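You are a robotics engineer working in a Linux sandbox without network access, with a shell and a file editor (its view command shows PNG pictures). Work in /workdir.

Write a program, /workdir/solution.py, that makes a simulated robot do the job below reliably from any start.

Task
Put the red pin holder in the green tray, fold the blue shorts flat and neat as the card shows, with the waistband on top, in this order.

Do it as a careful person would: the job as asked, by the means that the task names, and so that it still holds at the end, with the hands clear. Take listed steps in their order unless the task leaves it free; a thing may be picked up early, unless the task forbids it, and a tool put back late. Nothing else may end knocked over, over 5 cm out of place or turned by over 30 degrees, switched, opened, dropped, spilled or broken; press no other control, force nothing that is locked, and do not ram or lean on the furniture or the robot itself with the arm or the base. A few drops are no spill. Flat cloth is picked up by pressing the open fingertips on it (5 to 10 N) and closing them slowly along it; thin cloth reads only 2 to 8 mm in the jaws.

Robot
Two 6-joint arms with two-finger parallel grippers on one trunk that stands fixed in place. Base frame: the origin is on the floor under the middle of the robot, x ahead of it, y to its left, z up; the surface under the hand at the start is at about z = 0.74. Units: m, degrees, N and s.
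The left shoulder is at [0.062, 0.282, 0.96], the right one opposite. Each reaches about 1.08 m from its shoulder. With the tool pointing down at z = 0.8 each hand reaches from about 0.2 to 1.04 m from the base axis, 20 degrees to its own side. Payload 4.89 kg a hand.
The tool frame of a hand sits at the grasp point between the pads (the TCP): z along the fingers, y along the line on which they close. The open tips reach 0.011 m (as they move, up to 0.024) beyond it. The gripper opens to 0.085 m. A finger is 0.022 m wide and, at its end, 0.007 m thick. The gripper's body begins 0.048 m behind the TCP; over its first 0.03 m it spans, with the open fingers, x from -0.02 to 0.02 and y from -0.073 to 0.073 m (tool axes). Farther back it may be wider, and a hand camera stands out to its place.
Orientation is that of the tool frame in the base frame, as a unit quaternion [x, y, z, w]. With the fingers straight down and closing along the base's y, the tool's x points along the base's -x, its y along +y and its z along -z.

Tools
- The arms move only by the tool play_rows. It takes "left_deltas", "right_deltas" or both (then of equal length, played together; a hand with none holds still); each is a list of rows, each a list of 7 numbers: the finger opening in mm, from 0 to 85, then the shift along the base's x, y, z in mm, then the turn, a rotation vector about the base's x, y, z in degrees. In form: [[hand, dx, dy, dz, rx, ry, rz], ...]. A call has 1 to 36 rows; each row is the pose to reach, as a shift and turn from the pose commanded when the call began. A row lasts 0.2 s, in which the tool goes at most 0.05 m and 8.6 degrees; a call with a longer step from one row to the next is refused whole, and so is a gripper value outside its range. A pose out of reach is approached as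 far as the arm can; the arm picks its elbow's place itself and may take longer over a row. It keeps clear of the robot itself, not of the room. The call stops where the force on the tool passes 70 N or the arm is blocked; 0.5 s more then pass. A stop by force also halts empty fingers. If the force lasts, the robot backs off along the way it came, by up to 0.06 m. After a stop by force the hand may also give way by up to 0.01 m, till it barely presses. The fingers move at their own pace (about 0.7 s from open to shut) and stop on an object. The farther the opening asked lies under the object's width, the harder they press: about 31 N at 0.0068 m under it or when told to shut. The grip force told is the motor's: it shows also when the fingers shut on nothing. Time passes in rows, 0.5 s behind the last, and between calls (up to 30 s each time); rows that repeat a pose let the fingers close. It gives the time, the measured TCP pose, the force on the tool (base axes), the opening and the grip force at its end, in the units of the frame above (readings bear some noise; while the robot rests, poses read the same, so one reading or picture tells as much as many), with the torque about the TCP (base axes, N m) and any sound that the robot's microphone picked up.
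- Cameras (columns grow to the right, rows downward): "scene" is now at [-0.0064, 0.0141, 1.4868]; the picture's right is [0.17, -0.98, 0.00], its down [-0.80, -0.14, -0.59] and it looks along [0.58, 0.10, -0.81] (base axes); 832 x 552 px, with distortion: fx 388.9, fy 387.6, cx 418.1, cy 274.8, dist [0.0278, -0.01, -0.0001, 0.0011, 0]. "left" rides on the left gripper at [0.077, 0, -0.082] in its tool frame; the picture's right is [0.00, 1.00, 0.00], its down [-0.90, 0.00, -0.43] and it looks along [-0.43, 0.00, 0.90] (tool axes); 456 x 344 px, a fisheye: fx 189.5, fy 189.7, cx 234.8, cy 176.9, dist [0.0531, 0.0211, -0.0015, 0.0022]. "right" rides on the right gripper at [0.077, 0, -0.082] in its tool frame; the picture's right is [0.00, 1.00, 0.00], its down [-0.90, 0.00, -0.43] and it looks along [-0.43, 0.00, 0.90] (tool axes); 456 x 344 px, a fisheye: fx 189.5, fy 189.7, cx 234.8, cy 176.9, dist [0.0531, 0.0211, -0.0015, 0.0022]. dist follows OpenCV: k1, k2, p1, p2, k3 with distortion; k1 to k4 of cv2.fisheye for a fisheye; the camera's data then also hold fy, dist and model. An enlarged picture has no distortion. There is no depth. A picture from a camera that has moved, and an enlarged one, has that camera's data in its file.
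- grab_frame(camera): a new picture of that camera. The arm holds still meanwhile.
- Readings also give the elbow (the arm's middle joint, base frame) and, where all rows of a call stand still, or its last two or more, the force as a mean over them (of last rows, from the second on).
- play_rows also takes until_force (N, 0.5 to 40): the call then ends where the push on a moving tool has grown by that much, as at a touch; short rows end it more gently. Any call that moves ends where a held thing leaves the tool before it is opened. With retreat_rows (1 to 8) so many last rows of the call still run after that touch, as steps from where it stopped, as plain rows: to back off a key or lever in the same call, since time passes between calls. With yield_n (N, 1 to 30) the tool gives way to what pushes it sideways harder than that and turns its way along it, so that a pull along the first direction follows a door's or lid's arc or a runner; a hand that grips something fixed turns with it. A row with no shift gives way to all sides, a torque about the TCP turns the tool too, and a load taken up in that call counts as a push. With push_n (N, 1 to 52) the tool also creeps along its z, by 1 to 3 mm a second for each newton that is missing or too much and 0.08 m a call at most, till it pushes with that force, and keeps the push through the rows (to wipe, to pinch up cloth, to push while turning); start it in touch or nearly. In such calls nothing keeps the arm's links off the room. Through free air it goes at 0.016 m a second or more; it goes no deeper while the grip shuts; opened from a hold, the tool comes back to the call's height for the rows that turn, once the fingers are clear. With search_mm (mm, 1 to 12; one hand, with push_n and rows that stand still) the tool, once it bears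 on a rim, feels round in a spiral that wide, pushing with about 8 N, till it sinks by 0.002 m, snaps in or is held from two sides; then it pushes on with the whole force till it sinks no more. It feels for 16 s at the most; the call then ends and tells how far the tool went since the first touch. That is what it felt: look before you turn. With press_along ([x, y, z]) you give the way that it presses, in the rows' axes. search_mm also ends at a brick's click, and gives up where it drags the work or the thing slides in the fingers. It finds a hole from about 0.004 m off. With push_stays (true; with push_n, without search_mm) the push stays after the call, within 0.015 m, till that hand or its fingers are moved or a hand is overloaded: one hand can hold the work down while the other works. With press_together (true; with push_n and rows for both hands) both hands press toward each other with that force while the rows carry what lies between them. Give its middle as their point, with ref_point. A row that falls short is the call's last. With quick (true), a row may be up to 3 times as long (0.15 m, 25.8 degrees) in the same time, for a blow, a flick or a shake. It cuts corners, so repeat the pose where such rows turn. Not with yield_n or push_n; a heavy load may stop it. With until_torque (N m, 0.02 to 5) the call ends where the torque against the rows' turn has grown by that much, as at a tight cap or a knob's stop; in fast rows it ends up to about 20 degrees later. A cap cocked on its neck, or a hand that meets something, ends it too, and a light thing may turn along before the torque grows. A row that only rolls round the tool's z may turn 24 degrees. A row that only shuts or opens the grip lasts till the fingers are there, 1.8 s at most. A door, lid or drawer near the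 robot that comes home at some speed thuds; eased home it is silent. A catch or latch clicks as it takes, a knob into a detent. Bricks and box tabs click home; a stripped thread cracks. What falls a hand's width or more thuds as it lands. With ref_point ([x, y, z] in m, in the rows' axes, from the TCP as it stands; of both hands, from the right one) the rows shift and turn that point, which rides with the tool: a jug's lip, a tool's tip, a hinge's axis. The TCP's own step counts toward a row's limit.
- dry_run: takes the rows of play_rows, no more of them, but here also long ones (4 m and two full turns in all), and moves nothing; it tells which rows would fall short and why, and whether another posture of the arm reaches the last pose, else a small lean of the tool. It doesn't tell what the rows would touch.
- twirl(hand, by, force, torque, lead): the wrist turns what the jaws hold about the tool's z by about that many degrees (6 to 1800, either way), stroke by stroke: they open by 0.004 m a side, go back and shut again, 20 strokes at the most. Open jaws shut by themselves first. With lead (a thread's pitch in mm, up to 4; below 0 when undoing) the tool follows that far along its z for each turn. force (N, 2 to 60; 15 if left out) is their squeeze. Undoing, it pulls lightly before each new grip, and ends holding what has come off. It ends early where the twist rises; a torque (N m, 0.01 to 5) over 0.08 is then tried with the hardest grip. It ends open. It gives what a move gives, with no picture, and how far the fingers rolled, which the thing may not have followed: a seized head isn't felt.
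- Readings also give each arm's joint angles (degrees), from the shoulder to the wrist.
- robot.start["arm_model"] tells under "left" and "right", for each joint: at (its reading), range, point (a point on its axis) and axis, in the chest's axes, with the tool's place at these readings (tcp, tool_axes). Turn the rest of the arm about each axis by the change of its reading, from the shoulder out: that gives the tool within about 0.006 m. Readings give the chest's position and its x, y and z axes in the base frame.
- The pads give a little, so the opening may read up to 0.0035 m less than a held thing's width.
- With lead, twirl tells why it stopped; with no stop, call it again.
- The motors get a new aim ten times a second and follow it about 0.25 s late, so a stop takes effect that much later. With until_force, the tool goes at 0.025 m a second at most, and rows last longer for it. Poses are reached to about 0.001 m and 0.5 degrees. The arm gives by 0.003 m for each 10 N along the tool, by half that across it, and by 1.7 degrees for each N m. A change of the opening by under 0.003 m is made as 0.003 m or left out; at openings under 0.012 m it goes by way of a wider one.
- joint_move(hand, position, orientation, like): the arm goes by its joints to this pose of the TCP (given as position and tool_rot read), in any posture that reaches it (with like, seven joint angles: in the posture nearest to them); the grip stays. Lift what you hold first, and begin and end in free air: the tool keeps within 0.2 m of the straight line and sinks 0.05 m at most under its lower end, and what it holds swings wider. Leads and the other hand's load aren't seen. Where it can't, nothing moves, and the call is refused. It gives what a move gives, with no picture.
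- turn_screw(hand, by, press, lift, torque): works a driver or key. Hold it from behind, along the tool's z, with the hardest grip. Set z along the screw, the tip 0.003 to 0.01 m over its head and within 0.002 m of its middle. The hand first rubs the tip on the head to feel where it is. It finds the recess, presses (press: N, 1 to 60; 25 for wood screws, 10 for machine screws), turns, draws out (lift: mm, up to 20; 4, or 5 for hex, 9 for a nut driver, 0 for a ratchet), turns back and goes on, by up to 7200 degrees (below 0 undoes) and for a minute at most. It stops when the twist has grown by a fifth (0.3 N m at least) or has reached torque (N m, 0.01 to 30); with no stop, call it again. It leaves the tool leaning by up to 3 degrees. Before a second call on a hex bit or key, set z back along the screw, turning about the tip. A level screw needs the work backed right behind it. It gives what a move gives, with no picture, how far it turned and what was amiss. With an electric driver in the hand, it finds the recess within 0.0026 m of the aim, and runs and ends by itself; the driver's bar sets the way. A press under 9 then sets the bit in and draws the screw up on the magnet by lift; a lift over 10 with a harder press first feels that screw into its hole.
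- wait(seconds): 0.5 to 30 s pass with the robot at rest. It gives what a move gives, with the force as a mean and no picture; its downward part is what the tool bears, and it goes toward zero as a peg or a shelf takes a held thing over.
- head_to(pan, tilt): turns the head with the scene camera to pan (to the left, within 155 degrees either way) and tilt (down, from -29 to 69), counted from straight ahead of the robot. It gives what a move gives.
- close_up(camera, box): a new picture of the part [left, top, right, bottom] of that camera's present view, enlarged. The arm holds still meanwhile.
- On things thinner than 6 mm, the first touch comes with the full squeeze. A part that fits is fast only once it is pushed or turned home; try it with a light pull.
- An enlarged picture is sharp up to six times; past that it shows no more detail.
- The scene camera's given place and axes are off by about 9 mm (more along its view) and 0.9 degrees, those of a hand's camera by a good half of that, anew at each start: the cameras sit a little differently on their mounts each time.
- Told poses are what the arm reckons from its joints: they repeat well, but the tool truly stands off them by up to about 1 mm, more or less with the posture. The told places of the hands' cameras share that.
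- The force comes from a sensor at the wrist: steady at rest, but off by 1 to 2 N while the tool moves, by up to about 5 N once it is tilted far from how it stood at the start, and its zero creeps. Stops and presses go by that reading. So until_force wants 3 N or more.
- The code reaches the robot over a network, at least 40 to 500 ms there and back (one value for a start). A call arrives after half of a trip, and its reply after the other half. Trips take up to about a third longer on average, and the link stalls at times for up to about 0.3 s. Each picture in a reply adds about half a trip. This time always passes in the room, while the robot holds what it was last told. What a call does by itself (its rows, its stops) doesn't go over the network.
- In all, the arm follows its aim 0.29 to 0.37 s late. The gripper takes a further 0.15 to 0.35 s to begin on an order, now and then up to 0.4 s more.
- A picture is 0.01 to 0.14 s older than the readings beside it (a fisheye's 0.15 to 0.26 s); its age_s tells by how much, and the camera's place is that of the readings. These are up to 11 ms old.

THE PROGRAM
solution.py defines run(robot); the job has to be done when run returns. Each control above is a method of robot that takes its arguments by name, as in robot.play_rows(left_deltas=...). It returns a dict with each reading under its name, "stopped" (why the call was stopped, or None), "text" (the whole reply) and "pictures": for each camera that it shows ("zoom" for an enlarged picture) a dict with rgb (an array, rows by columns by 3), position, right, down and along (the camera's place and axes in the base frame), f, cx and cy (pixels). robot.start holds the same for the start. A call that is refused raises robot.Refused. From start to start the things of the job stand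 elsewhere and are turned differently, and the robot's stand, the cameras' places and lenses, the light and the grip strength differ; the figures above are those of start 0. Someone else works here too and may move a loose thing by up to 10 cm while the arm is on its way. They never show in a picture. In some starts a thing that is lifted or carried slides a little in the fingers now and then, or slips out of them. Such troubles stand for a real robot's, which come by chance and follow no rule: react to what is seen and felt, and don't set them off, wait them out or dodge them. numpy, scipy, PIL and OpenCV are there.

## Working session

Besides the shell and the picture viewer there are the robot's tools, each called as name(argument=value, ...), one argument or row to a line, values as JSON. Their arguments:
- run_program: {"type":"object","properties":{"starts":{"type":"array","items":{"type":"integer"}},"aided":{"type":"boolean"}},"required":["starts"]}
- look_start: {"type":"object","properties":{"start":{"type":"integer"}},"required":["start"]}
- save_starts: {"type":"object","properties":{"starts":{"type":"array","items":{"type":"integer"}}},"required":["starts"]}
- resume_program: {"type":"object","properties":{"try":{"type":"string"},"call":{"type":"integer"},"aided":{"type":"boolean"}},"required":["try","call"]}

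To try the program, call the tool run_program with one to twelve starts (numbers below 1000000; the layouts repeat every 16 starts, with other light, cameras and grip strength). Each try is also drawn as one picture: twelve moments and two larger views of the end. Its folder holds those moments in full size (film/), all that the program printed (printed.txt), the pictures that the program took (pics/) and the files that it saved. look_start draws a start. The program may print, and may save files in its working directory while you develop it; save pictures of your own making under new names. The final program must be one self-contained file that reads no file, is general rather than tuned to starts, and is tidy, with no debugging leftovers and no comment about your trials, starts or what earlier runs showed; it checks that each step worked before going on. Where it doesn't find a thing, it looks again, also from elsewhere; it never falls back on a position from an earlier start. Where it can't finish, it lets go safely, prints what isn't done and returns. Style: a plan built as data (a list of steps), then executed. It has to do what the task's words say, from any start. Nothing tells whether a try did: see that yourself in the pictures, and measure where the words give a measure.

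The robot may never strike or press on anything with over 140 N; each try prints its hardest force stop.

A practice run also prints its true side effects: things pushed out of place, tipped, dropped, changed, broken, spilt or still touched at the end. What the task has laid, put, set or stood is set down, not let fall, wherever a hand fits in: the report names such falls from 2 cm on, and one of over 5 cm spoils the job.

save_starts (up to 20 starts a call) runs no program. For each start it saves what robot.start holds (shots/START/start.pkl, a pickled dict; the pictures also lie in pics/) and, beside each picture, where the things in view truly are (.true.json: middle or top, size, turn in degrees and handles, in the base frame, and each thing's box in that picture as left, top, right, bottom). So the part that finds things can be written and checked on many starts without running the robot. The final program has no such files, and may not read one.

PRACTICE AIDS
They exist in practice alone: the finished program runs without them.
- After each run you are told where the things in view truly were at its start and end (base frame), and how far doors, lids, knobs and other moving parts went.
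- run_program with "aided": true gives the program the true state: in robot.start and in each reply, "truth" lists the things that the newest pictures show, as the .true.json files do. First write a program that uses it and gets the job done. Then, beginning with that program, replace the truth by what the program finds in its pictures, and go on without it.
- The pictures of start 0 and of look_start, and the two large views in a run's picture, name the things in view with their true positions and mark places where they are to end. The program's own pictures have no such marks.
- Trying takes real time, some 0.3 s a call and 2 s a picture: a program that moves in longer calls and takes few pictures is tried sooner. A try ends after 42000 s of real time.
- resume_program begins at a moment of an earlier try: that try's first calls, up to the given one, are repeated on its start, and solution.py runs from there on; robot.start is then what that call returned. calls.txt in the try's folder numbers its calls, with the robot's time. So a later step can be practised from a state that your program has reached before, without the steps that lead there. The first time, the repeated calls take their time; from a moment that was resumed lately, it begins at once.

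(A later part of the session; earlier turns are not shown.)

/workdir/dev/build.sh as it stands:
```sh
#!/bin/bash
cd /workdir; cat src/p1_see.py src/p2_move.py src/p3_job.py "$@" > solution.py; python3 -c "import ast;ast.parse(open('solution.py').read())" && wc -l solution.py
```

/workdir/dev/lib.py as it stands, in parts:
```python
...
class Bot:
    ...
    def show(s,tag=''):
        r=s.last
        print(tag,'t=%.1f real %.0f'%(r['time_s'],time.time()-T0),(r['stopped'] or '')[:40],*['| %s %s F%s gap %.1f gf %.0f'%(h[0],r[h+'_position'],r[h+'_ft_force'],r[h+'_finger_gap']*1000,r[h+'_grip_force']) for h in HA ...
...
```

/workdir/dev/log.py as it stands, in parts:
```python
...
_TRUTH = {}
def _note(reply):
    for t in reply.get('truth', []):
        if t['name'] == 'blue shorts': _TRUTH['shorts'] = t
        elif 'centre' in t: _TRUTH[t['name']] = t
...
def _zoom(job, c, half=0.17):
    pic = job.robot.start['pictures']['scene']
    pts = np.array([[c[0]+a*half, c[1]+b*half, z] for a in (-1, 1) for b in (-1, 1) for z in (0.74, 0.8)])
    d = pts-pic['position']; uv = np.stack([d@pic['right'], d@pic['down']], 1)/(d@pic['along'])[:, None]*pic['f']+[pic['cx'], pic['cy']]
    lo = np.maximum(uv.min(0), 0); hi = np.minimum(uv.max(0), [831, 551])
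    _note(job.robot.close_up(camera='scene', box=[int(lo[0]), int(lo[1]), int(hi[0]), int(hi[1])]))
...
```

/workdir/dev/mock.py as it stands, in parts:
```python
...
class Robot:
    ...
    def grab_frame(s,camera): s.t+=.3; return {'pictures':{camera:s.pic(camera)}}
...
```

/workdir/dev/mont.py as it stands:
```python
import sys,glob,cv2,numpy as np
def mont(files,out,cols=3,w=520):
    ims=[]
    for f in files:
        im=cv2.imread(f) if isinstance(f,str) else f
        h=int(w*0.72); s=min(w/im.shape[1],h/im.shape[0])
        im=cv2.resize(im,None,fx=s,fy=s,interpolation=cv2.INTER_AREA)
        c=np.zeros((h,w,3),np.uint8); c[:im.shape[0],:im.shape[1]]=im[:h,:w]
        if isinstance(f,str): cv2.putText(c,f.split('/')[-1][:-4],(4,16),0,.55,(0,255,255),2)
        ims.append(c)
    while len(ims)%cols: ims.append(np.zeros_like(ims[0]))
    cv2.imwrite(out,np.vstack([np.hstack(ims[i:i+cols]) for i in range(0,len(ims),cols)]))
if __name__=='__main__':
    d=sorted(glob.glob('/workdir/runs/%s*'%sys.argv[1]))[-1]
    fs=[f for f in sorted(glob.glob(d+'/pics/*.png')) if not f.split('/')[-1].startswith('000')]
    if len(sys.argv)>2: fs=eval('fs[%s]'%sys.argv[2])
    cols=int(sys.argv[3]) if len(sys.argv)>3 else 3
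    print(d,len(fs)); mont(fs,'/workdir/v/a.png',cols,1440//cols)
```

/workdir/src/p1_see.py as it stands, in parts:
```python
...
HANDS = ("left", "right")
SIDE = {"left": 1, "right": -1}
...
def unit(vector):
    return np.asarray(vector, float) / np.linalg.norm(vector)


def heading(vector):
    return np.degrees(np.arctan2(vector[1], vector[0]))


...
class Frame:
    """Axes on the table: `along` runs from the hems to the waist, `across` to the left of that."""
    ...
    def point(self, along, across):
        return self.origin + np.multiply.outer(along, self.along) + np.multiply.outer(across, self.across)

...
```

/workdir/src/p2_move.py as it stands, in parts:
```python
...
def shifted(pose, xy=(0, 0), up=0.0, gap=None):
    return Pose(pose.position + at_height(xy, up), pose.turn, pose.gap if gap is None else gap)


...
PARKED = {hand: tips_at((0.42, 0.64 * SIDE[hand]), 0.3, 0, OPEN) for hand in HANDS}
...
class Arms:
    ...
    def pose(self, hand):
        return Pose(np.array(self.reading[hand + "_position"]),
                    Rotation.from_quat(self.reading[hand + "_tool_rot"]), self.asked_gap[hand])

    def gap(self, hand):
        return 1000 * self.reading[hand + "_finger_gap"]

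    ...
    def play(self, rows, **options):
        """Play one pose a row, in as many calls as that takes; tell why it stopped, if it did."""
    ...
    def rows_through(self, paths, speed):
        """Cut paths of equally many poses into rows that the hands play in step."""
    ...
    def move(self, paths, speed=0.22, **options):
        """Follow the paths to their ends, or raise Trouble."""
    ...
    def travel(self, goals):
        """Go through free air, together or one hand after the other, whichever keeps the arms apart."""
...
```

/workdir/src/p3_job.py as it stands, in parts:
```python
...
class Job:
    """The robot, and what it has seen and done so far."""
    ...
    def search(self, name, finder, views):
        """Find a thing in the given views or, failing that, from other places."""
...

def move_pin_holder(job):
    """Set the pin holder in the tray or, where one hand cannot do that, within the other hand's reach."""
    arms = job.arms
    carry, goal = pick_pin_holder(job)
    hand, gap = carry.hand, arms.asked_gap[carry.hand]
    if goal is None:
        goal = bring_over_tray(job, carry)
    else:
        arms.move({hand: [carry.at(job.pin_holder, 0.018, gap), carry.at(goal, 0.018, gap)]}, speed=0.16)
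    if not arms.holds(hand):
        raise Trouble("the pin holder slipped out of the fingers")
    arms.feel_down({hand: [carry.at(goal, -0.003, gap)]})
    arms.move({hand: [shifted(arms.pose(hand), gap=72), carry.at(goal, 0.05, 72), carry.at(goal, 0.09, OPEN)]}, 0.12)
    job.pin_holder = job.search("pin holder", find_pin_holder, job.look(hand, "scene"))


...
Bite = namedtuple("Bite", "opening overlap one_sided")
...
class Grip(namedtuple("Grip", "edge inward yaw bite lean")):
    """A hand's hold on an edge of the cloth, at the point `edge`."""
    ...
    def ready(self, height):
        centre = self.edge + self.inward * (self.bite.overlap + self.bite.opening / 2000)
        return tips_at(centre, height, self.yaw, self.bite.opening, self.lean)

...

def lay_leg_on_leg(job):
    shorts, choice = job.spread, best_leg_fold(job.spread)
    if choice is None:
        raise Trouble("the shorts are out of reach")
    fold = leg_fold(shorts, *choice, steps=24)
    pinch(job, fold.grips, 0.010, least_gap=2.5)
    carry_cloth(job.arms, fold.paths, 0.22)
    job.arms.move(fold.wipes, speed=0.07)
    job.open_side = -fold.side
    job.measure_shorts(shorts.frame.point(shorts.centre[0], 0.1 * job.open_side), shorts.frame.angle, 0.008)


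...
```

```bash
cd /workdir; cut -c1-230 runs/009_start1/log.txt | sed 's/lay_leg_on_leg/LEG/; s/move_pin_holder/PIN/' | grep -v "survey>" | head -20; tail -1 runs/009_start1/log.txt; ls runs/009_start1/pics | grep png | head -30 | paste -s
```

```text
== look over the table
    T [[0.414, 0.175, 0.748], [0.392, -0.304, 0.748], [0.759, -0.229, 0.748], [0.773, 0.063, 0.752]] neck [0.767, -0.082, 0.742] top 0.759
    state: hem [ 0.4   -0.063] -2.9 edge 0.395 pin [ 0.8041578  -0.38613652] true [0.81, -0.385, 0.758] tray [0.69176471 0.29419118] true [0.689, 0.296, 0.752]
== put the pin holder in the tray
PIN>pick_pin_holder>travel>move t=15.9 real 51 | l [0.4196, 0.6398, 1.0508] F[-0.2, 0.0, -0.2] g85.1/0 | r [0.8006, -0.3881, 0.856] F[0.1, 0.6, 0.9] g85.1/0 
PIN>pick_pin_holder>move t=18.5 real 60 | r [0.8036, -0.3902, 0.806] F[0.2, -0.3, 0.4] g85.1/0 
PIN>pick_pin_holder>feel_down t=21.3 real 68 | r [0.8046, -0.3902, 0.7654] F[0.3, 0.2, 1.0] g85.1/0 
PIN>pick_pin_holder>move t=23.3 real 74 | r [0.8046, -0.3901, 0.7654] F[0.1, -0.1, 1.0] g38.4/0 
let_go t=25.7 real 81 | l [0.4198, 0.6398, 1.0507] F[-0.5, -0.2, -0.2] g85.1/0 | r [0.8045, -0.3904, 0.8305] F[0.4, 0.0, 0.1] g58.4/0 
find_pin_holder_again>look_wide>move t=27.9 real 88 | l [0.4195, 0.6395, 1.0603] F[-0.1, 0.2, -0.7] g85.1/0 | r [0.804, -0.3905, 1.0601] F[0.1, -0.1, 0.9] g58.4/0 
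find_pin_holder_again>look_wide>travel>move t=31.1 real 95 | l [0.587, 0.2269, 1.0604] F[-0.5, -0.2, -0.1] g85.1/0 | r [0.5871, -0.3737, 1.0603] F[0.7, -0.1, 0.4] g85.1/0 
PIN>pick_pin_holder>travel>move t=36.1 real 112 | l [0.4201, 0.6403, 1.051] F[-0.2, 0.3, -0.1] g85.1/0 | r [0.8545, -0.3662, 0.8565] F[-0.1, -0.3, 0.6] g85.1/0 
PIN>pick_pin_holder>move t=38.7 real 120 | r [0.8595, -0.3665, 0.8057] F[-0.1, 0.2, 1.1] g85.1/0 
PIN>pick_pin_holder>feel_down t=40.9 real 126 | r [0.8592, -0.3666, 0.7826] F[0.3, 0.4, 2.2] g85.1/0 ["stopped in row 7 (right hand): the force on the tool changed by as much as was asked; the commanded pose now lies o
let_go t=42.8 real 132 | l [0.42, 0.6404, 1.0511] F[-0.3, 0.1, -0.6] g85.1/0 | r [0.8589, -0.367, 0.8302] F[-0.6, -0.1, 0.9] g85.1/0 
find_pin_holder_again>look_wide>move t=44.9 real 138 | l [0.42, 0.6404, 1.0604] F[0.1, 0.0, -0.1] g85.1/0 | r [0.859, -0.367, 1.0597] F[0.0, 0.1, 0.7] g85.1/0 
find_pin_holder_again>look_wide>travel>move t=49.1 real 149 | l [0.5867, 0.2279, 1.0605] F[-0.7, 0.3, -0.1] g85.1/0 | r [0.5869, -0.3733, 1.0605] F[0.4, 0.6, 0.5] g85.1/0 
PIN>pick_pin_holder>travel>move t=55.0 real 171 | l [0.4203, 0.6392, 1.0504] F[-0.4, -0.2, 0.2] g85.1/0 | r [0.8546, -0.3666, 0.8562] F[-0.2, -0.4, 1.0] g85.1/0 
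PIN>pick_pin_holder>move t=57.6 real 182 | r [0.8592, -0.3668, 0.8066] F[-0.4, 0.1, 1.0] g85.1/0 
PIN>pick_pin_holder>feel_down t=59.9 real 189 | r [0.8596, -0.3669, 0.7829] F[-0.3, 0.0, 2.1] g85.1/0 ["stopped in row 8 (right hand): the force on the tool changed by as much as was asked; the commanded pose now lies 
 t=147.8 real 480 | l [0.4196, 0.6399, 1.051] F[-0.4, 0.3, -0.6] g85.1/0 | r [0.4201, -0.6401, 1.0502] F[-0.2, -0.2, 0.2] g85.1/0 
000_left.png	000_right.png	000_scene.png	003_scene.png	004_left.png	005_right.png	007_left.png	008_right.png	012_right.png	013_scene.png	022_scene.png	023_left.png	024_right.png	026_right.png	027_scene.png	035_scene.png	036_left.png	037_right.png	040_right.png	041_scene.png	049_scene.png	050_left.png	051_right.png	054_right.png	055_scene.png	063_scene.png	064_left.png	065_right.png	068_right.png	069_scene.png
```

```bash
cd /workdir; cat > dev/show.py <<'E'
import sys,re,glob
pre,pat=sys.argv[1],sys.argv[2]; T=len(sys.argv)>3
for d in sorted(glob.glob('/workdir/runs/%s*'%pre),key=lambda s:int(s.split('start')[-1])):
    print('#',d.split('/')[-1]); keep=False
    for l in open(d+'/log.txt'):
        if l.startswith('    T'):
            if keep and T: print(l.rstrip().replace(', ',',').replace('0.','.'))
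            continue
        keep=bool(re.search(pat,l))
        if keep:
            l=re.sub(r' real \d+','',l.rstrip()); l=re.sub(r'(\d\.\d{3})\d',r'\1',l).replace(', ',',').replace('0.','.')
            for a,b in (('lay_leg_on_leg','LEG'),('move_pin_holder','PIN'),('fold_in_half','HALF'),('turn_over','TURN'),('>move',''),('carry_cloth','carry')): l=l.replace(a,b)
            print(l[:215])
E
python3 dev/show.py 009 'leg>pinch t|leg>carry|leg>move|half>pinch t|half>carry|half>move|over>pinch t|leg fold.*XX'; head -c 0 /dev/null
```

```text
# 009_start0
LEG>pinch t=49.0 | l [.713,.192,.767] F[-1.4,3.1,6.9] g8.6/18 | r [.383,.287,.766] F[.7,2.2,6.1] g7.0/12
LEG>carry t=54.7 | l [.711,-.039,.774] F[-1.7,.8,3.8] g8.2/18 | r [.380,-.128,.773] F[-.1,1.2,11.2] g2.0/31
# 009_start1
# 009_start2
LEG>pinch t=69.0 | l [.749,.169,.767] F[-1.2,2.9,7.6] g7.5/7 | r [.420,.262,.766] F[1.1,1.6,6.8] g7.5/9
LEG>carry t=74.5 | l [.749,-.063,.775] F[.0,.8,2.7] g6.5/4 | r [.421,-.155,.773] F[.4,1.0,9.3] g2.0/24
# 009_start3
LEG>pinch t=93.7 | r [.849,-.158,.767] F[-1.6,-2.7,8.4] g7.2/9 | l [.523,-.247,.766] F[1.3,-2.1,7.2] g7.2/12
LEG>carry t=99.3 | r [.840,.074,.776] F[-3.0,1.7,1.6] g6.4/7 | l [.522,.169,.773] F[.0,-.6,9.6] g2.0/23
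# 009_start4
LEG>pinch t=51.9 | l [.801,.174,.766] F[-2.6,1.0,8.9] g4.7/38 | r [.471,.269,.766] F[1.5,2.4,7.3] g6.1/16
LEG>carry t=57.5 | l [.800,-.058,.774] F[-2.8,.3,3.4] g4.7/38 | r [.468,-.147,.774] F[.9,1.5,6.7] g1.5/38
# 009_start5
LEG>pinch t=94.1 | r [.891,-.222,.767] F[-1.8,-3.0,8.2] g7.2/7 | l [.560,-.313,.770] F[.8,.5,7.6] g2.0/26
# 009_start7
LEG>pinch t=82.4 | r [.886,-.137,.768] F[-.8,-2.4,7.6] g5.9/11 | l [.56,-.226,.768] F[-.3,-2.4,7.1] g6.7/8
LEG>carry t=84.3 | r [.884,-.104,.814] F[-.3,.8,-.8] g4.4/29 | l [.559,-.167,.850] F[-.2,-.3,-.1] g.0/24 ['stopped in row 5 (left hand): the held thing left the tool; the commanded pose is now the measured one']
# 009_start8
LEG>pinch t=44.1 | r [.742,-.218,.767] F[-1.5,-1.6,6.9] g4.4/39 | l [.411,-.286,.766] F[1.5,-1.5,7.1] g3.6/10
LEG>carry t=49.6 | r [.758,.012,.775] F[-2.6,1.5,4.4] g4.4/39 | l [.439,.128,.773] F[2.1,.5,7.3] g2.9/7
LEG t=52.2 | r [.761,.065,.819] F[-.2,-.1,-.9] g21.6/0 | l [.442,.181,.817] F[-.8,.6,-1.2] g21.6/0
HALF>pinch t=62.5 | l [.462,.137,.768] F[-2.0,.7,5.1] g2.0/39 | r [.458,-.027,.768] F[-2.7,.4,7.3] g2.0/39
HALF>pinch t=74.4 | l [.468,.141,.768] F[-1.6,-.4,5.2] g2.3/13 | r [.465,-.029,.767] F[-2.4,.8,7.4] g3.6/8
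HALF>pinch t=86.5 | l [.469,.142,.768] F[-2.8,.5,7.3] g7.2/32 | r [.467,-.028,.768] F[-2.5,1.7,7.4] g4.4/39
# 009_start10
LEG>pinch t=77.9 | r [.895,-.149,.767] F[-.5,-2.4,7.2] g4.9/27 | l [.564,-.240,.767] F[.4,-.6,6.3] g.0/22
LEG>pinch t=97.8 | r [.888,-.141,.768] F[-1.6,-3.1,8.1] g5.9/11 | l [.560,-.237,.769] F[2.6,-.3,6.0] g2.4/4
LEG>pinch t=119.1 | r [.889,-.133,.767] F[-.5,-2.2,7.3] g7.6/20 | l [.562,-.228,.767] F[1.0,-.9,6.4] g3.5/28
LEG>carry t=124.6 | r [.880,.079,.775] F[-2.6,1.2,.3] g7.6/20 | l [.567,.178,.773] F[.0,-.3,1.4] g3.5/28
LEG t=128.2 | r [.881,.134,.822] F[-.1,.2,-1.5] g22.4/0 | l [.566,.232,.816] F[.3,.3,-.1] g21.6/0
HALF>pinch t=138.6 | l [.589,.202,.769] F[-2.1,-1.7,6.5] g6.7/14 | r [.587,.031,.767] F[-3.0,1.5,6.8] g3.2/8
HALF>pinch t=151.4 | l [.605,.200,.769] F[-1.7,-.2,6.1] g4.1/28 | r [.593,.032,.767] F[-3.2,.9,6.9] g7.3/11
HALF>pinch t=163.6 | l [.612,.201,.769] F[-2.3,.2,6.0] g8.4/22 | r [.601,.034,.767] F[-2.6,.2,7.2] g6.7/12
HALF>carry t=169.2 | l [.755,.201,.775] F[-2.5,.3,9.3] g4.9/28 | r [.754,.033,.778] F[-1.3,.1,4.7] g6.7/12
HALF t=171.9 | l [.807,.201,.814] F[-.2,.2,-.2] g21.9/0 | r [.808,.034,.824] F[.2,.1,-.2] g21.6/0
TURN>pinch t=184.8 | l [.682,.178,.771] F[-2.5,-1.7,8.1] g1.0/27 | r [.679,.010,.771] F[-3.2,3.2,7.5] g1.5/25
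TURN>pinch t=209.0 | l [.753,.211,.768] F[-1.6,-1.3,6.2] g3.5/28 | r [.744,.010,.768] F[-3.1,.7,8.6] g7.3/4
TURN>pinch t=222.2 | l [.767,.205,.768] F[-2.0,.5,8.5] g4.1/28 | r [.757,.009,.767] F[-2.3,-.2,8.0] g8.1/22
# 009_start12
LEG>pinch t=93.3 | r [.796,-.165,.766] F[-1.2,-2.2,6.6] g5.3/26 | l [.469,-.257,.766] F[1.8,-1.9,7.0] g6.7/12
LEG>carry t=99.2 | r [.795,.066,.774] F[-1.5,-.2,4.4] g4.8/26 | l [.470,.160,.773] F[-1.0,-1.1,11.1] g2.0/26
# 009_start14
LEG>pinch t=81.1 | l [.849,.175,.768] F[-.9,3.0,7.1] g4.3/42 | r [.514,.238,.766] F[1.3,1.9,7.0] g6.5/13
LEG>carry t=86.8 | l [.858,-.058,.776] F[-1.9,2.3,4.4] g4.3/42 | r [.542,-.168,.773] F[-.2,2.7,9.5] g1.6/42
# 009_start15
LEG>pinch t=71.5 | l [.847,.248,.767] F[-.9,2.7,7.9] g7.6/14 | r [.515,.340,.768] F[.8,1.8,6.1] g6.8/6
LEG>carry t=73.1 | l [.845,.216,.813] F[-.7,.6,-.2] g6.5/9 | r [.515,.282,.850] F[1.1,.4,.0] g.0/26 ['stopped in row 5 (right hand): the held thing left the tool; the commanded pose is now the measured one']
```

```bash
cd /workdir; cat > dev/pick.py <<'E'
import sys,glob; from mont import mont
fs=[]
for a in sys.argv[2:]:
    r,s,n=a.split(':'); 
    for k in n.split(','): fs+=sorted(glob.glob('/workdir/runs/%03d_start%s/pics/%s*.png'%(int(r),s,k if not k.isdigit() else '%03d'%int(k))))
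c=int(sys.argv[1]); mont(fs,'/workdir/v/a.png',c,1440//c); print(len(fs))
E
python3 dev/pick.py 3 9:1:12,26,27 '9:2:*zoom'
```

```text
5
```

View /workdir/v/a.png

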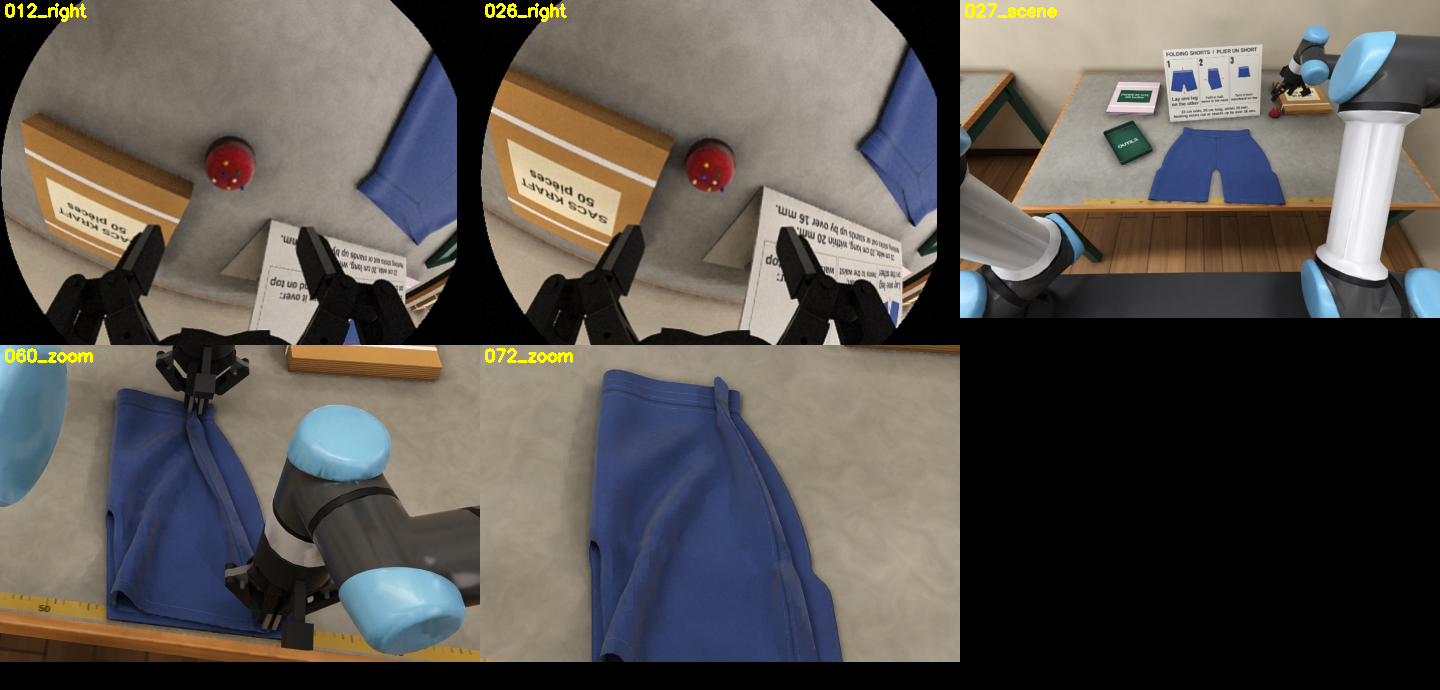

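```bash
cd /workdir
cat > dev/x1.py <<'E'
def run(robot):
    job=Job(robot); arms=job.arms; _note(robot.start)
    G,o,one=list(itertools.product((36,44,54),(-0.006,0.004),(0,1)))[START%12]
    c=np.array(_TRUTH['shorts']['own_corners'])[:,:2]; v=unit(c[0]-c[1]); fr=Frame((c[0]+c[1])/2,heading([v[1],-v[0]]))
    out=[]
    def trial(grips):
        arms.travel({h:g.ready(0.04) for h,g in grips.items()})
        arms.move({h:[g.ready(0.009)] for h,g in grips.items()},speed=0.1)
        rows={}
        for h,g in grips.items():
            p=arms.pose(h); n=7
            rows[h]=[p]*5+[shifted(p,g.slide*min(1,i/n)+g.inward*0.0002*i,gap=4+(G-4)*max(0,1-i/n)) for i in range(1,n+3)]
        arms.play(rows,push_n=7,press_along=[0,0,-1])
        st=lambda:' '.join('%s %.1f/%.0f'%(h[0],arms.gap(h),arms.reading[h+'_grip_force']) for h in grips)
        a=st(); arms.play({h:[shifted(arms.pose(h),gap=0)] for h in grips}); b=st()
        arms.play(arms.rows_through({h:[shifted(arms.pose(h),0.04*g.inward,0.06)] for h,g in grips.items()},0.12)); out.append(a+' | '+b+' | '+st())
        for h in grips: robot.grab_frame(camera=h)
        _zoom(job,arms.pose('left').position[:2],0.08)
    B=Bite(G,o,one)
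    trial({h:Grip(fr.point(0.017,0.2365*SIDE[h]),-SIDE[h]*fr.across,fr.angle,B,(h=='right')*15*fr.along) for h in HANDS})
    arms.play(arms.rows_through({h:[shifted(arms.pose(h),0.04*SIDE[h]*fr.across,-0.05),shifted(arms.pose(h),0.04*SIDE[h]*fr.across,-0.05,30),shifted(arms.pose(h),0.04*SIDE[h]*fr.across,0.02,30)] for h in HANDS},0.15))
    c=np.array(_TRUTH['shorts']['own_corners'])[:,:2]
    arms.travel({'right':PARKED['right']})
    trial({'left':Grip(c[3]-0.018*fr.along,-fr.across,fr.angle,B,(0,0))})
    print('G',G,'o',o,'one',one,'HEM',out[0],'   WAIST',out[1])
E
dev/build.sh dev/log.py dev/x1.py; python3 -c "
for k in range(12): print([s for s in range(k,400,12) if s%16 in (0,1,2,6,8,11,4,9)][:3],end=' ')"
```

```text
1132 solution.py
[0, 24, 36] [1, 25, 49] [2, 38, 50] [27, 75, 123] [4, 16, 40] [17, 41, 65] [6, 18, 54] [43, 91, 139] [8, 20, 32] [9, 33, 57] [22, 34, 70] [11, 59, 107] 
```

run_program(
  starts=[0,1,2,27,4,17,6,43,8,9,22,11],
  aided=true,
)

```text
start 0: the program ran to its end; ended at 40 s after 17 calls; force stops 0; side effects: hemmed shorts is still touched; picture: runs/010_start0/film.png
truly, at the start (base frame, m): red pin holder middle [0.605, -0.266, 0.758], turned -45.0 degrees; green tray top [0.486, 0.463, 0.744], turned -79.0 degrees; blue shorts middle [0.547, 0.08, 0.743], its own corners (two of the hem, then the upper outer ends) [[0.366, 0.32, 0.748], [0.365, -0.16, 0.748], [0.729, -0.068, 0.748], [0.729, 0.224, 0.752]], the middle of its top edge [0.73, 0.08, 0.742], 100% lying open; green tray middle [0.486, 0.463, 0.752], turned -79.0 degrees; folding card middle [0.881, 0.085, 0.873], turned -89.0 degrees; paper bag pack middle [0.935, -0.31, 0.755], turned -88.0 degrees
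truly, at the end (base frame, m): red pin holder middle [0.605, -0.266, 0.758], turned -45.0 degrees; green tray top [0.486, 0.463, 0.744], turned -79.0 degrees; blue shorts middle [0.542, 0.079, 0.748], its own corners (two of the hem, then the upper outer ends) [[0.406, 0.321, 0.755], [0.362, -0.148, 0.753], [0.72, -0.06, 0.746], [0.713, 0.168, 0.806]], the middle of its top edge [0.718, 0.085, 0.742], 94% lying open; folding card middle [0.881, 0.085, 0.873], turned -89.0 degrees; green tray middle [0.486, 0.463, 0.752], turned -79.0 degrees; tissue paper pack middle [0.935, 0.51, 0.752], turned -92.0 degrees
G 36 o -0.006 one 0 HEM l 2.7/22 r 3.5/12 | l 2.7/31 r 3.5/12 | l 2.3/31 r 2.7/10    WAIST l 6.2/17 | l 6.2/17 | l 4.7/31

start 1: the program ran to its end; ended at 33 s after 17 calls; force stops 0; side effects: hemmed shorts is still touched; picture: runs/010_start1/film.png
truly, at the start (base frame, m): red pin holder middle [0.81, -0.385, 0.758], turned 114.0 degrees; green tray top [0.689, 0.296, 0.744], turned -57.0 degrees; blue shorts middle [0.584, -0.073, 0.743], its own corners (two of the hem, then the upper outer ends) [[0.414, 0.175, 0.748], [0.392, -0.304, 0.748], [0.759, -0.229, 0.748], [0.773, 0.063, 0.752]], the middle of its top edge [0.767, -0.082, 0.742], 100% lying open; green tray middle [0.689, 0.296, 0.752], turned -57.0 degrees
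truly, at the end (base frame, m): red pin holder middle [0.81, -0.385, 0.758], turned 114.0 degrees; green tray top [0.689, 0.296, 0.744], turned -57.0 degrees; blue shorts middle [0.585, -0.079, 0.748], its own corners (two of the hem, then the upper outer ends) [[0.463, 0.175, 0.747], [0.387, -0.287, 0.749], [0.753, -0.23, 0.746], [0.763, -0.008, 0.808]], the middle of its top edge [0.761, -0.085, 0.742], 93% lying open; folding card middle [0.936, -0.073, 0.873], turned -84.0 degrees; green tray middle [0.689, 0.296, 0.752], turned -57.0 degrees; tissue paper pack middle [0.985, 0.31, 0.752], turned -92.0 degrees
G 36 o -0.006 one 1 HEM l 4.8/5 r 2.9/27 | l 4.0/18 r 3.2/19 | l 3.5/17 r 2.9/18    WAIST l 6.1/9 | l 4.8/27 | l 4.5/27

start 2: the program ran to its end; ended at 37 s after 17 calls; force stops 0; side effects: hemmed shorts is still touched; picture: runs/010_start2/film.png
truly, at the start (base frame, m): red pin holder middle [0.71, -0.298, 0.758], turned 135.0 degrees; green tray top [0.666, 0.484, 0.744], turned -55.0 degrees; blue shorts middle [0.678, 0.059, 0.743], its own corners (two of the hem, then the upper outer ends) [[0.492, 0.295, 0.748], [0.502, -0.185, 0.748], [0.864, -0.085, 0.748], [0.857, 0.207, 0.752]], the middle of its top edge [0.861, 0.063, 0.742], 100% lying open; green tray middle [0.666, 0.484, 0.752], turned -55.0 degrees
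truly, at the end (base frame, m): red pin holder middle [0.71, -0.298, 0.758], turned 135.0 degrees; blue shorts middle [0.676, 0.057, 0.748], its own corners (two of the hem, then the upper outer ends) [[0.525, 0.304, 0.742], [0.501, -0.178, 0.742], [0.859, -0.075, 0.746], [0.846, 0.147, 0.794]], the middle of its top edge [0.852, 0.073, 0.742], 93% lying open; folding card middle [1.007, 0.044, 0.873], turned -85.0 degrees; green tray middle [0.666, 0.484, 0.752], turned -55.0 degrees; tissue paper pack middle [0.985, 0.51, 0.752], turned -92.0 degrees
G 36 o 0.004 one 0 HEM l 6.1/7 r 6.5/7 | l 6.1/6 r 6.5/7 | l 6.1/6 r 5.4/5    WAIST l 6.5/7 | l 6.5/7 | l 6.1/6

start 27: the program ran to its end; ended at 36 s after 17 calls; force stops 0; side effects: hemmed shorts is still touched; picture: runs/010_start27/film.png
truly, at the start (base frame, m): red pin holder middle [0.74, -0.312, 0.758], turned -28.0 degrees; green tray top [0.663, 0.395, 0.744], turned -53.0 degrees; blue shorts middle [0.638, 0.025, 0.743], its own corners (two of the hem, then the upper outer ends) [[0.432, 0.244, 0.748], [0.483, -0.233, 0.748], [0.835, -0.103, 0.748], [0.804, 0.188, 0.752]], the middle of its top edge [0.82, 0.044, 0.742], 100% lying open; green tray middle [0.663, 0.395, 0.752], turned -53.0 degrees
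truly, at the end (base frame, m): red pin holder middle [0.74, -0.312, 0.758], turned -28.0 degrees; green tray top [0.663, 0.395, 0.744], turned -53.0 degrees; blue shorts middle [0.643, 0.02, 0.748], its own corners (two of the hem, then the upper outer ends) [[0.479, 0.254, 0.742], [0.481, -0.22, 0.742], [0.834, -0.101, 0.746], [0.808, 0.118, 0.791]], the middle of its top edge [0.819, 0.044, 0.742], 93% lying open; folding card middle [0.97, 0.047, 0.873], turned -88.0 degrees; green tray middle [0.663, 0.395, 0.752], turned -53.0 degrees; tissue paper pack middle [0.985, 0.41, 0.752], turned -92.0 degrees
G 36 o 0.004 one 1 HEM l 6.0/6 r 4.8/5 | l 4.4/32 r 4.8/4 | l 4.4/32 r 4.8/5    WAIST l 8.0/13 | l 8.0/12 | l 7.6/12

start 4: the program ran to its end; ended at 30 s after 17 calls; force stops 0; side effects: hemmed shorts is still touched; picture: runs/010_start4/film.png
truly, at the start (base frame, m): red pin holder middle [0.735, -0.261, 0.758], turned -48.0 degrees; green tray top [0.76, 0.371, 0.744], turned -115.0 degrees; blue shorts middle [0.701, 0.002, 0.743], its own corners (two of the hem, then the upper outer ends) [[0.578, 0.276, 0.748], [0.471, -0.192, 0.748], [0.846, -0.182, 0.748], [0.911, 0.103, 0.751]], the middle of its top edge [0.88, -0.038, 0.742], 100% lying open; green tray middle [0.76, 0.371, 0.752], turned -115.0 degrees
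truly, at the end (base frame, m): red pin holder middle [0.735, -0.261, 0.758], turned -48.0 degrees; green tray top [0.76, 0.371, 0.744], turned -115.0 degrees; blue shorts middle [0.696, 0.002, 0.748], its own corners (two of the hem, then the upper outer ends) [[0.605, 0.277, 0.747], [0.472, -0.184, 0.753], [0.844, -0.169, 0.746], [0.877, 0.046, 0.806]], the middle of its top edge [0.87, -0.024, 0.742], 92% lying open; folding card middle [1.073, -0.017, 0.873], turned -82.0 degrees; green tray middle [0.76, 0.371, 0.752], turned -115.0 degrees; tissue paper pack middle [1.035, 0.41, 0.752], turned -92.0 degrees
G 44 o -0.006 one 0 HEM l 11.6/8 r 8.0/3 | l 5.1/24 r 3.6/28 | l 4.7/23 r 3.6/27    WAIST l 5.5/9 | l 4.0/38 | l 4.0/38

start 17: the program ran to its end; ended at 37 s after 17 calls; force stops 0; side effects: hemmed shorts is still touched; picture: runs/010_start17/film.png
truly, at the start (base frame, m): red pin holder middle [0.81, -0.385, 0.758], turned 114.0 degrees; green tray top [0.689, 0.296, 0.744], turned -57.0 degrees; blue shorts middle [0.584, -0.073, 0.743], its own corners (two of the hem, then the upper outer ends) [[0.414, 0.175, 0.748], [0.392, -0.304, 0.748], [0.759, -0.229, 0.748], [0.773, 0.063, 0.752]], the middle of its top edge [0.767, -0.082, 0.742], 100% lying open; green tray middle [0.689, 0.296, 0.752], turned -57.0 degrees
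truly, at the end (base frame, m): red pin holder middle [0.81, -0.385, 0.758], turned 114.0 degrees; green tray top [0.689, 0.296, 0.744], turned -57.0 degrees; blue shorts middle [0.588, -0.078, 0.748], its own corners (two of the hem, then the upper outer ends) [[0.462, 0.174, 0.753], [0.391, -0.287, 0.753], [0.758, -0.225, 0.746], [0.76, -0.012, 0.805]], the middle of its top edge [0.764, -0.08, 0.742], 92% lying open; folding card middle [0.936, -0.073, 0.873], turned -84.0 degrees; green tray middle [0.689, 0.296, 0.752], turned -57.0 degrees; tissue paper pack middle [0.985, 0.31, 0.752], turned -92.0 degrees
G 44 o -0.006 one 1 HEM l 4.0/14 r 3.6/13 | l 4.0/13 r 3.6/14 | l 4.0/13 r 4.0/14    WAIST l 5.2/10 | l 4.4/40 | l 4.4/40

start 6: the program ran to its end; ended at 33 s after 17 calls; force stops 0; side effects: hemmed shorts is still touched; picture: runs/010_start6/film.png
truly, at the start (base frame, m): red pin holder middle [0.709, -0.415, 0.758], turned 62.0 degrees; green tray top [0.629, 0.328, 0.744], turned -98.0 degrees; blue shorts middle [0.548, -0.04, 0.743], its own corners (two of the hem, then the upper outer ends) [[0.342, 0.179, 0.748], [0.394, -0.298, 0.748], [0.746, -0.167, 0.748], [0.713, 0.123, 0.752]], the middle of its top edge [0.73, -0.02, 0.742], 100% lying open; green tray middle [0.629, 0.328, 0.752], turned -98.0 degrees; folding card middle [0.917, -0.087, 0.873], turned -81.0 degrees
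truly, at the end (base frame, m): red pin holder middle [0.709, -0.415, 0.758], turned 62.0 degrees; green tray top [0.629, 0.328, 0.744], turned -98.0 degrees; blue shorts middle [0.541, -0.042, 0.75], its own corners (two of the hem, then the upper outer ends) [[0.378, 0.189, 0.748], [0.392, -0.292, 0.745], [0.733, -0.156, 0.746], [0.702, 0.058, 0.793]], the middle of its top edge [0.713, -0.009, 0.742], 91% lying open; folding card middle [0.917, -0.087, 0.873], turned -81.0 degrees; green tray middle [0.629, 0.328, 0.752], turned -98.0 degrees; tissue paper pack middle [0.935, 0.36, 0.752], turned -92.0 degrees
G 44 o 0.004 one 0 HEM l 5.3/5 r 7.1/13 | l 4.0/20 r 7.1/13 | l 4.0/20 r 4.3/7    WAIST l 6.8/15 | l 6.8/15 | l 5.6/13

start 43: the program ran to its end; ended at 38 s after 17 calls; force stops 0; side effects: hemmed shorts is still touched; picture: runs/010_start43/film.png
truly, at the start (base frame, m): red pin holder middle [0.74, -0.312, 0.758], turned -28.0 degrees; green tray top [0.663, 0.395, 0.744], turned -53.0 degrees; blue shorts middle [0.638, 0.025, 0.743], its own corners (two of the hem, then the upper outer ends) [[0.432, 0.244, 0.748], [0.483, -0.233, 0.748], [0.835, -0.103, 0.748], [0.804, 0.188, 0.752]], the middle of its top edge [0.82, 0.044, 0.742], 100% lying open; green tray middle [0.663, 0.395, 0.752], turned -53.0 degrees
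truly, at the end (base frame, m): red pin holder middle [0.74, -0.312, 0.758], turned -28.0 degrees; green tray top [0.663, 0.395, 0.744], turned -53.0 degrees; blue shorts middle [0.641, 0.017, 0.749], its own corners (two of the hem, then the upper outer ends) [[0.483, 0.246, 0.747], [0.477, -0.21, 0.741], [0.832, -0.1, 0.746], [0.805, 0.108, 0.792]], the middle of its top edge [0.816, 0.045, 0.742], 90% lying open; folding card middle [0.97, 0.047, 0.873], turned -88.0 degrees; green tray middle [0.663, 0.395, 0.752], turned -53.0 degrees; tissue paper pack middle [0.985, 0.41, 0.752], turned -92.0 degrees
G 44 o 0.004 one 1 HEM l 7.3/19 r 4.8/4 | l 7.3/19 r 4.8/4 | l 3.6/32 r 4.8/4    WAIST l 6.7/10 | l 6.7/10 | l 5.9/8

start 8: the program ran to its end; ended at 38 s after 17 calls; force stops 0; side effects: hemmed shorts is still touched; picture: runs/010_start8/film.png
truly, at the start (base frame, m): red pin holder middle [0.69, -0.43, 0.758], turned -101.0 degrees; green tray top [0.524, 0.309, 0.744], turned -98.0 degrees; blue shorts middle [0.589, -0.093, 0.743], its own corners (two of the hem, then the upper outer ends) [[0.425, 0.159, 0.748], [0.392, -0.32, 0.748], [0.761, -0.253, 0.748], [0.781, 0.038, 0.752]], the middle of its top edge [0.772, -0.106, 0.742], 100% lying open; green tray middle [0.524, 0.309, 0.752], turned -98.0 degrees; folding card middle [0.891, -0.136, 0.873], turned -99.0 degrees
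truly, at the end (base frame, m): red pin holder middle [0.69, -0.43, 0.758], turned -101.0 degrees; blue shorts middle [0.575, -0.094, 0.75], its own corners (two of the hem, then the upper outer ends) [[0.46, 0.154, 0.755], [0.387, -0.304, 0.758], [0.743, -0.24, 0.746], [0.751, -0.029, 0.806]], the middle of its top edge [0.749, -0.092, 0.742], 89% lying open; folding card middle [0.891, -0.136, 0.873], turned -99.0 degrees; tissue paper pack middle [0.935, 0.31, 0.752], turned -92.0 degrees; green tray middle [0.524, 0.309, 0.752], turned -98.0 degrees
G 54 o -0.006 one 0 HEM l 4.4/10 r 9.2/25 | l 4.4/11 r 8.1/40 | l 4.4/11 r 2.9/39    WAIST l 6.8/17 | l 6.8/17 | l 4.8/39

start 9: the program ran to its end; ended at 38 s after 17 calls; force stops 0; side effects: hemmed shorts is still touched; picture: runs/010_start9/film.png
truly, at the start (base frame, m): red pin holder middle [0.812, -0.385, 0.758], turned -174.0 degrees; green tray top [0.618, 0.301, 0.744], turned -104.0 degrees; blue shorts middle [0.713, -0.059, 0.743], its own corners (two of the hem, then the upper outer ends) [[0.547, 0.192, 0.748], [0.518, -0.287, 0.748], [0.886, -0.217, 0.748], [0.904, 0.074, 0.751]], the middle of its top edge [0.896, -0.07, 0.742], 100% lying open; green tray middle [0.618, 0.301, 0.752], turned -104.0 degrees
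truly, at the end (base frame, m): red pin holder middle [0.812, -0.385, 0.758], turned -174.0 degrees; green tray top [0.618, 0.301, 0.744], turned -104.0 degrees; blue shorts middle [0.715, -0.067, 0.75], its own corners (two of the hem, then the upper outer ends) [[0.596, 0.177, 0.754], [0.519, -0.262, 0.75], [0.881, -0.217, 0.746], [0.89, -0.011, 0.804]], the middle of its top edge [0.891, -0.073, 0.742], 89% lying open; folding card middle [1.063, 0.001, 0.873], turned -103.0 degrees; green tray middle [0.618, 0.301, 0.752], turned -104.0 degrees; tissue paper pack middle [1.035, 0.36, 0.752], turned -92.0 degrees
G 54 o -0.006 one 1 HEM l 8.0/0 r 4.0/14 | l 4.0/28 r 4.4/7 | l 4.0/28 r 4.4/7    WAIST l 6.5/16 | l 6.5/15 | l 4.7/28

start 22: the program ran to its end; ended at 37 s after 17 calls; force stops 0; side effects: hemmed shorts is still touched; picture: runs/010_start22/film.png
truly, at the start (base frame, m): red pin holder middle [0.709, -0.415, 0.758], turned 62.0 degrees; green tray top [0.629, 0.328, 0.744], turned -98.0 degrees; blue shorts middle [0.548, -0.04, 0.743], its own corners (two of the hem, then the upper outer ends) [[0.342, 0.179, 0.748], [0.394, -0.298, 0.748], [0.746, -0.167, 0.748], [0.713, 0.123, 0.752]], the middle of its top edge [0.73, -0.02, 0.742], 100% lying open; green tray middle [0.629, 0.328, 0.752], turned -98.0 degrees; tissue paper pack middle [0.935, 0.36, 0.752], turned -92.0 degrees; folding card middle [0.917, -0.087, 0.873], turned -81.0 degrees; paper bag pack middle [0.935, -0.46, 0.755], turned -88.0 degrees
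truly, at the end (base frame, m): red pin holder middle [0.709, -0.415, 0.758], turned 62.0 degrees; green tray top [0.629, 0.328, 0.744], turned -98.0 degrees; blue shorts middle [0.545, -0.042, 0.751], its own corners (two of the hem, then the upper outer ends) [[0.383, 0.191, 0.743], [0.396, -0.291, 0.748], [0.739, -0.149, 0.746], [0.704, 0.052, 0.794]], the middle of its top edge [0.715, -0.002, 0.742], 90% lying open; folding card middle [0.917, -0.087, 0.873], turned -81.0 degrees; green tray middle [0.629, 0.328, 0.752], turned -98.0 degrees; tissue paper pack middle [0.935, 0.36, 0.752], turned -92.0 degrees
G 54 o 0.004 one 0 HEM l 9.9/15 r 8.8/16 | l 8.4/24 r 8.8/16 | l 7.7/24 r 6.8/11    WAIST l 7.3/9 | l 7.3/9 | l 6.4/7

start 11: the program ran to its end; ended at 35 s after 17 calls; force stops 0; side effects: hemmed shorts is still touched; picture: runs/010_start11/film.png
truly, at the start (base frame, m): red pin holder middle [0.74, -0.312, 0.758], turned -28.0 degrees; green tray top [0.663, 0.395, 0.744], turned -53.0 degrees; blue shorts middle [0.638, 0.025, 0.743], its own corners (two of the hem, then the upper outer ends) [[0.432, 0.244, 0.748], [0.483, -0.233, 0.748], [0.835, -0.103, 0.748], [0.804, 0.188, 0.752]], the middle of its top edge [0.82, 0.044, 0.742], 100% lying open; green tray middle [0.663, 0.395, 0.752], turned -53.0 degrees; paper bag pack middle [0.985, -0.41, 0.755], turned -88.0 degrees; folding card middle [0.97, 0.047, 0.873], turned -88.0 degrees
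truly, at the end (base frame, m): red pin holder middle [0.74, -0.312, 0.758], turned -28.0 degrees; green tray top [0.663, 0.395, 0.744], turned -53.0 degrees; blue shorts middle [0.642, 0.016, 0.75], its own corners (two of the hem, then the upper outer ends) [[0.49, 0.247, 0.747], [0.477, -0.213, 0.741], [0.831, -0.102, 0.746], [0.805, 0.1, 0.791]], the middle of its top edge [0.816, 0.043, 0.742], 89% lying open; folding card middle [0.97, 0.047, 0.873], turned -88.0 degrees; green tray middle [0.663, 0.395, 0.752], turned -53.0 degrees; tissue paper pack middle [0.985, 0.41, 0.752], turned -92.0 degrees
G 54 o 0.004 one 1 HEM l 5.2/4 r 8.5/21 | l 3.7/28 r 8.5/21 | l 3.7/28 r 7.8/19    WAIST l 8.1/22 | l 8.1/22 | l 7.8/21
```

```bash
cd /workdir; python3 - <<'E'
import sys,glob,cv2; sys.path.insert(0,'dev')
from mont import mont
ims=[]
for s in [0,1,2,27,4,17,6,43,8,9,22,11]:
    fs=[f for f in sorted(glob.glob('runs/010_start%d/pics/*.png'%s)) if '000_' not in f]
    hs=[f for f in fs if 'zoom' not in f]
    for f in hs:
        im=cv2.imread(f)[130:310,115:355]; im=cv2.convertScaleAbs(im,alpha=1.7); cv2.putText(im,'%d %s'%(s,f[-12:-4]),(2,12),0,.4,(0,255,255),1); ims.append(im)
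mont(ims,'v/a.png',6,240)
E
```

```text
(no output)
```

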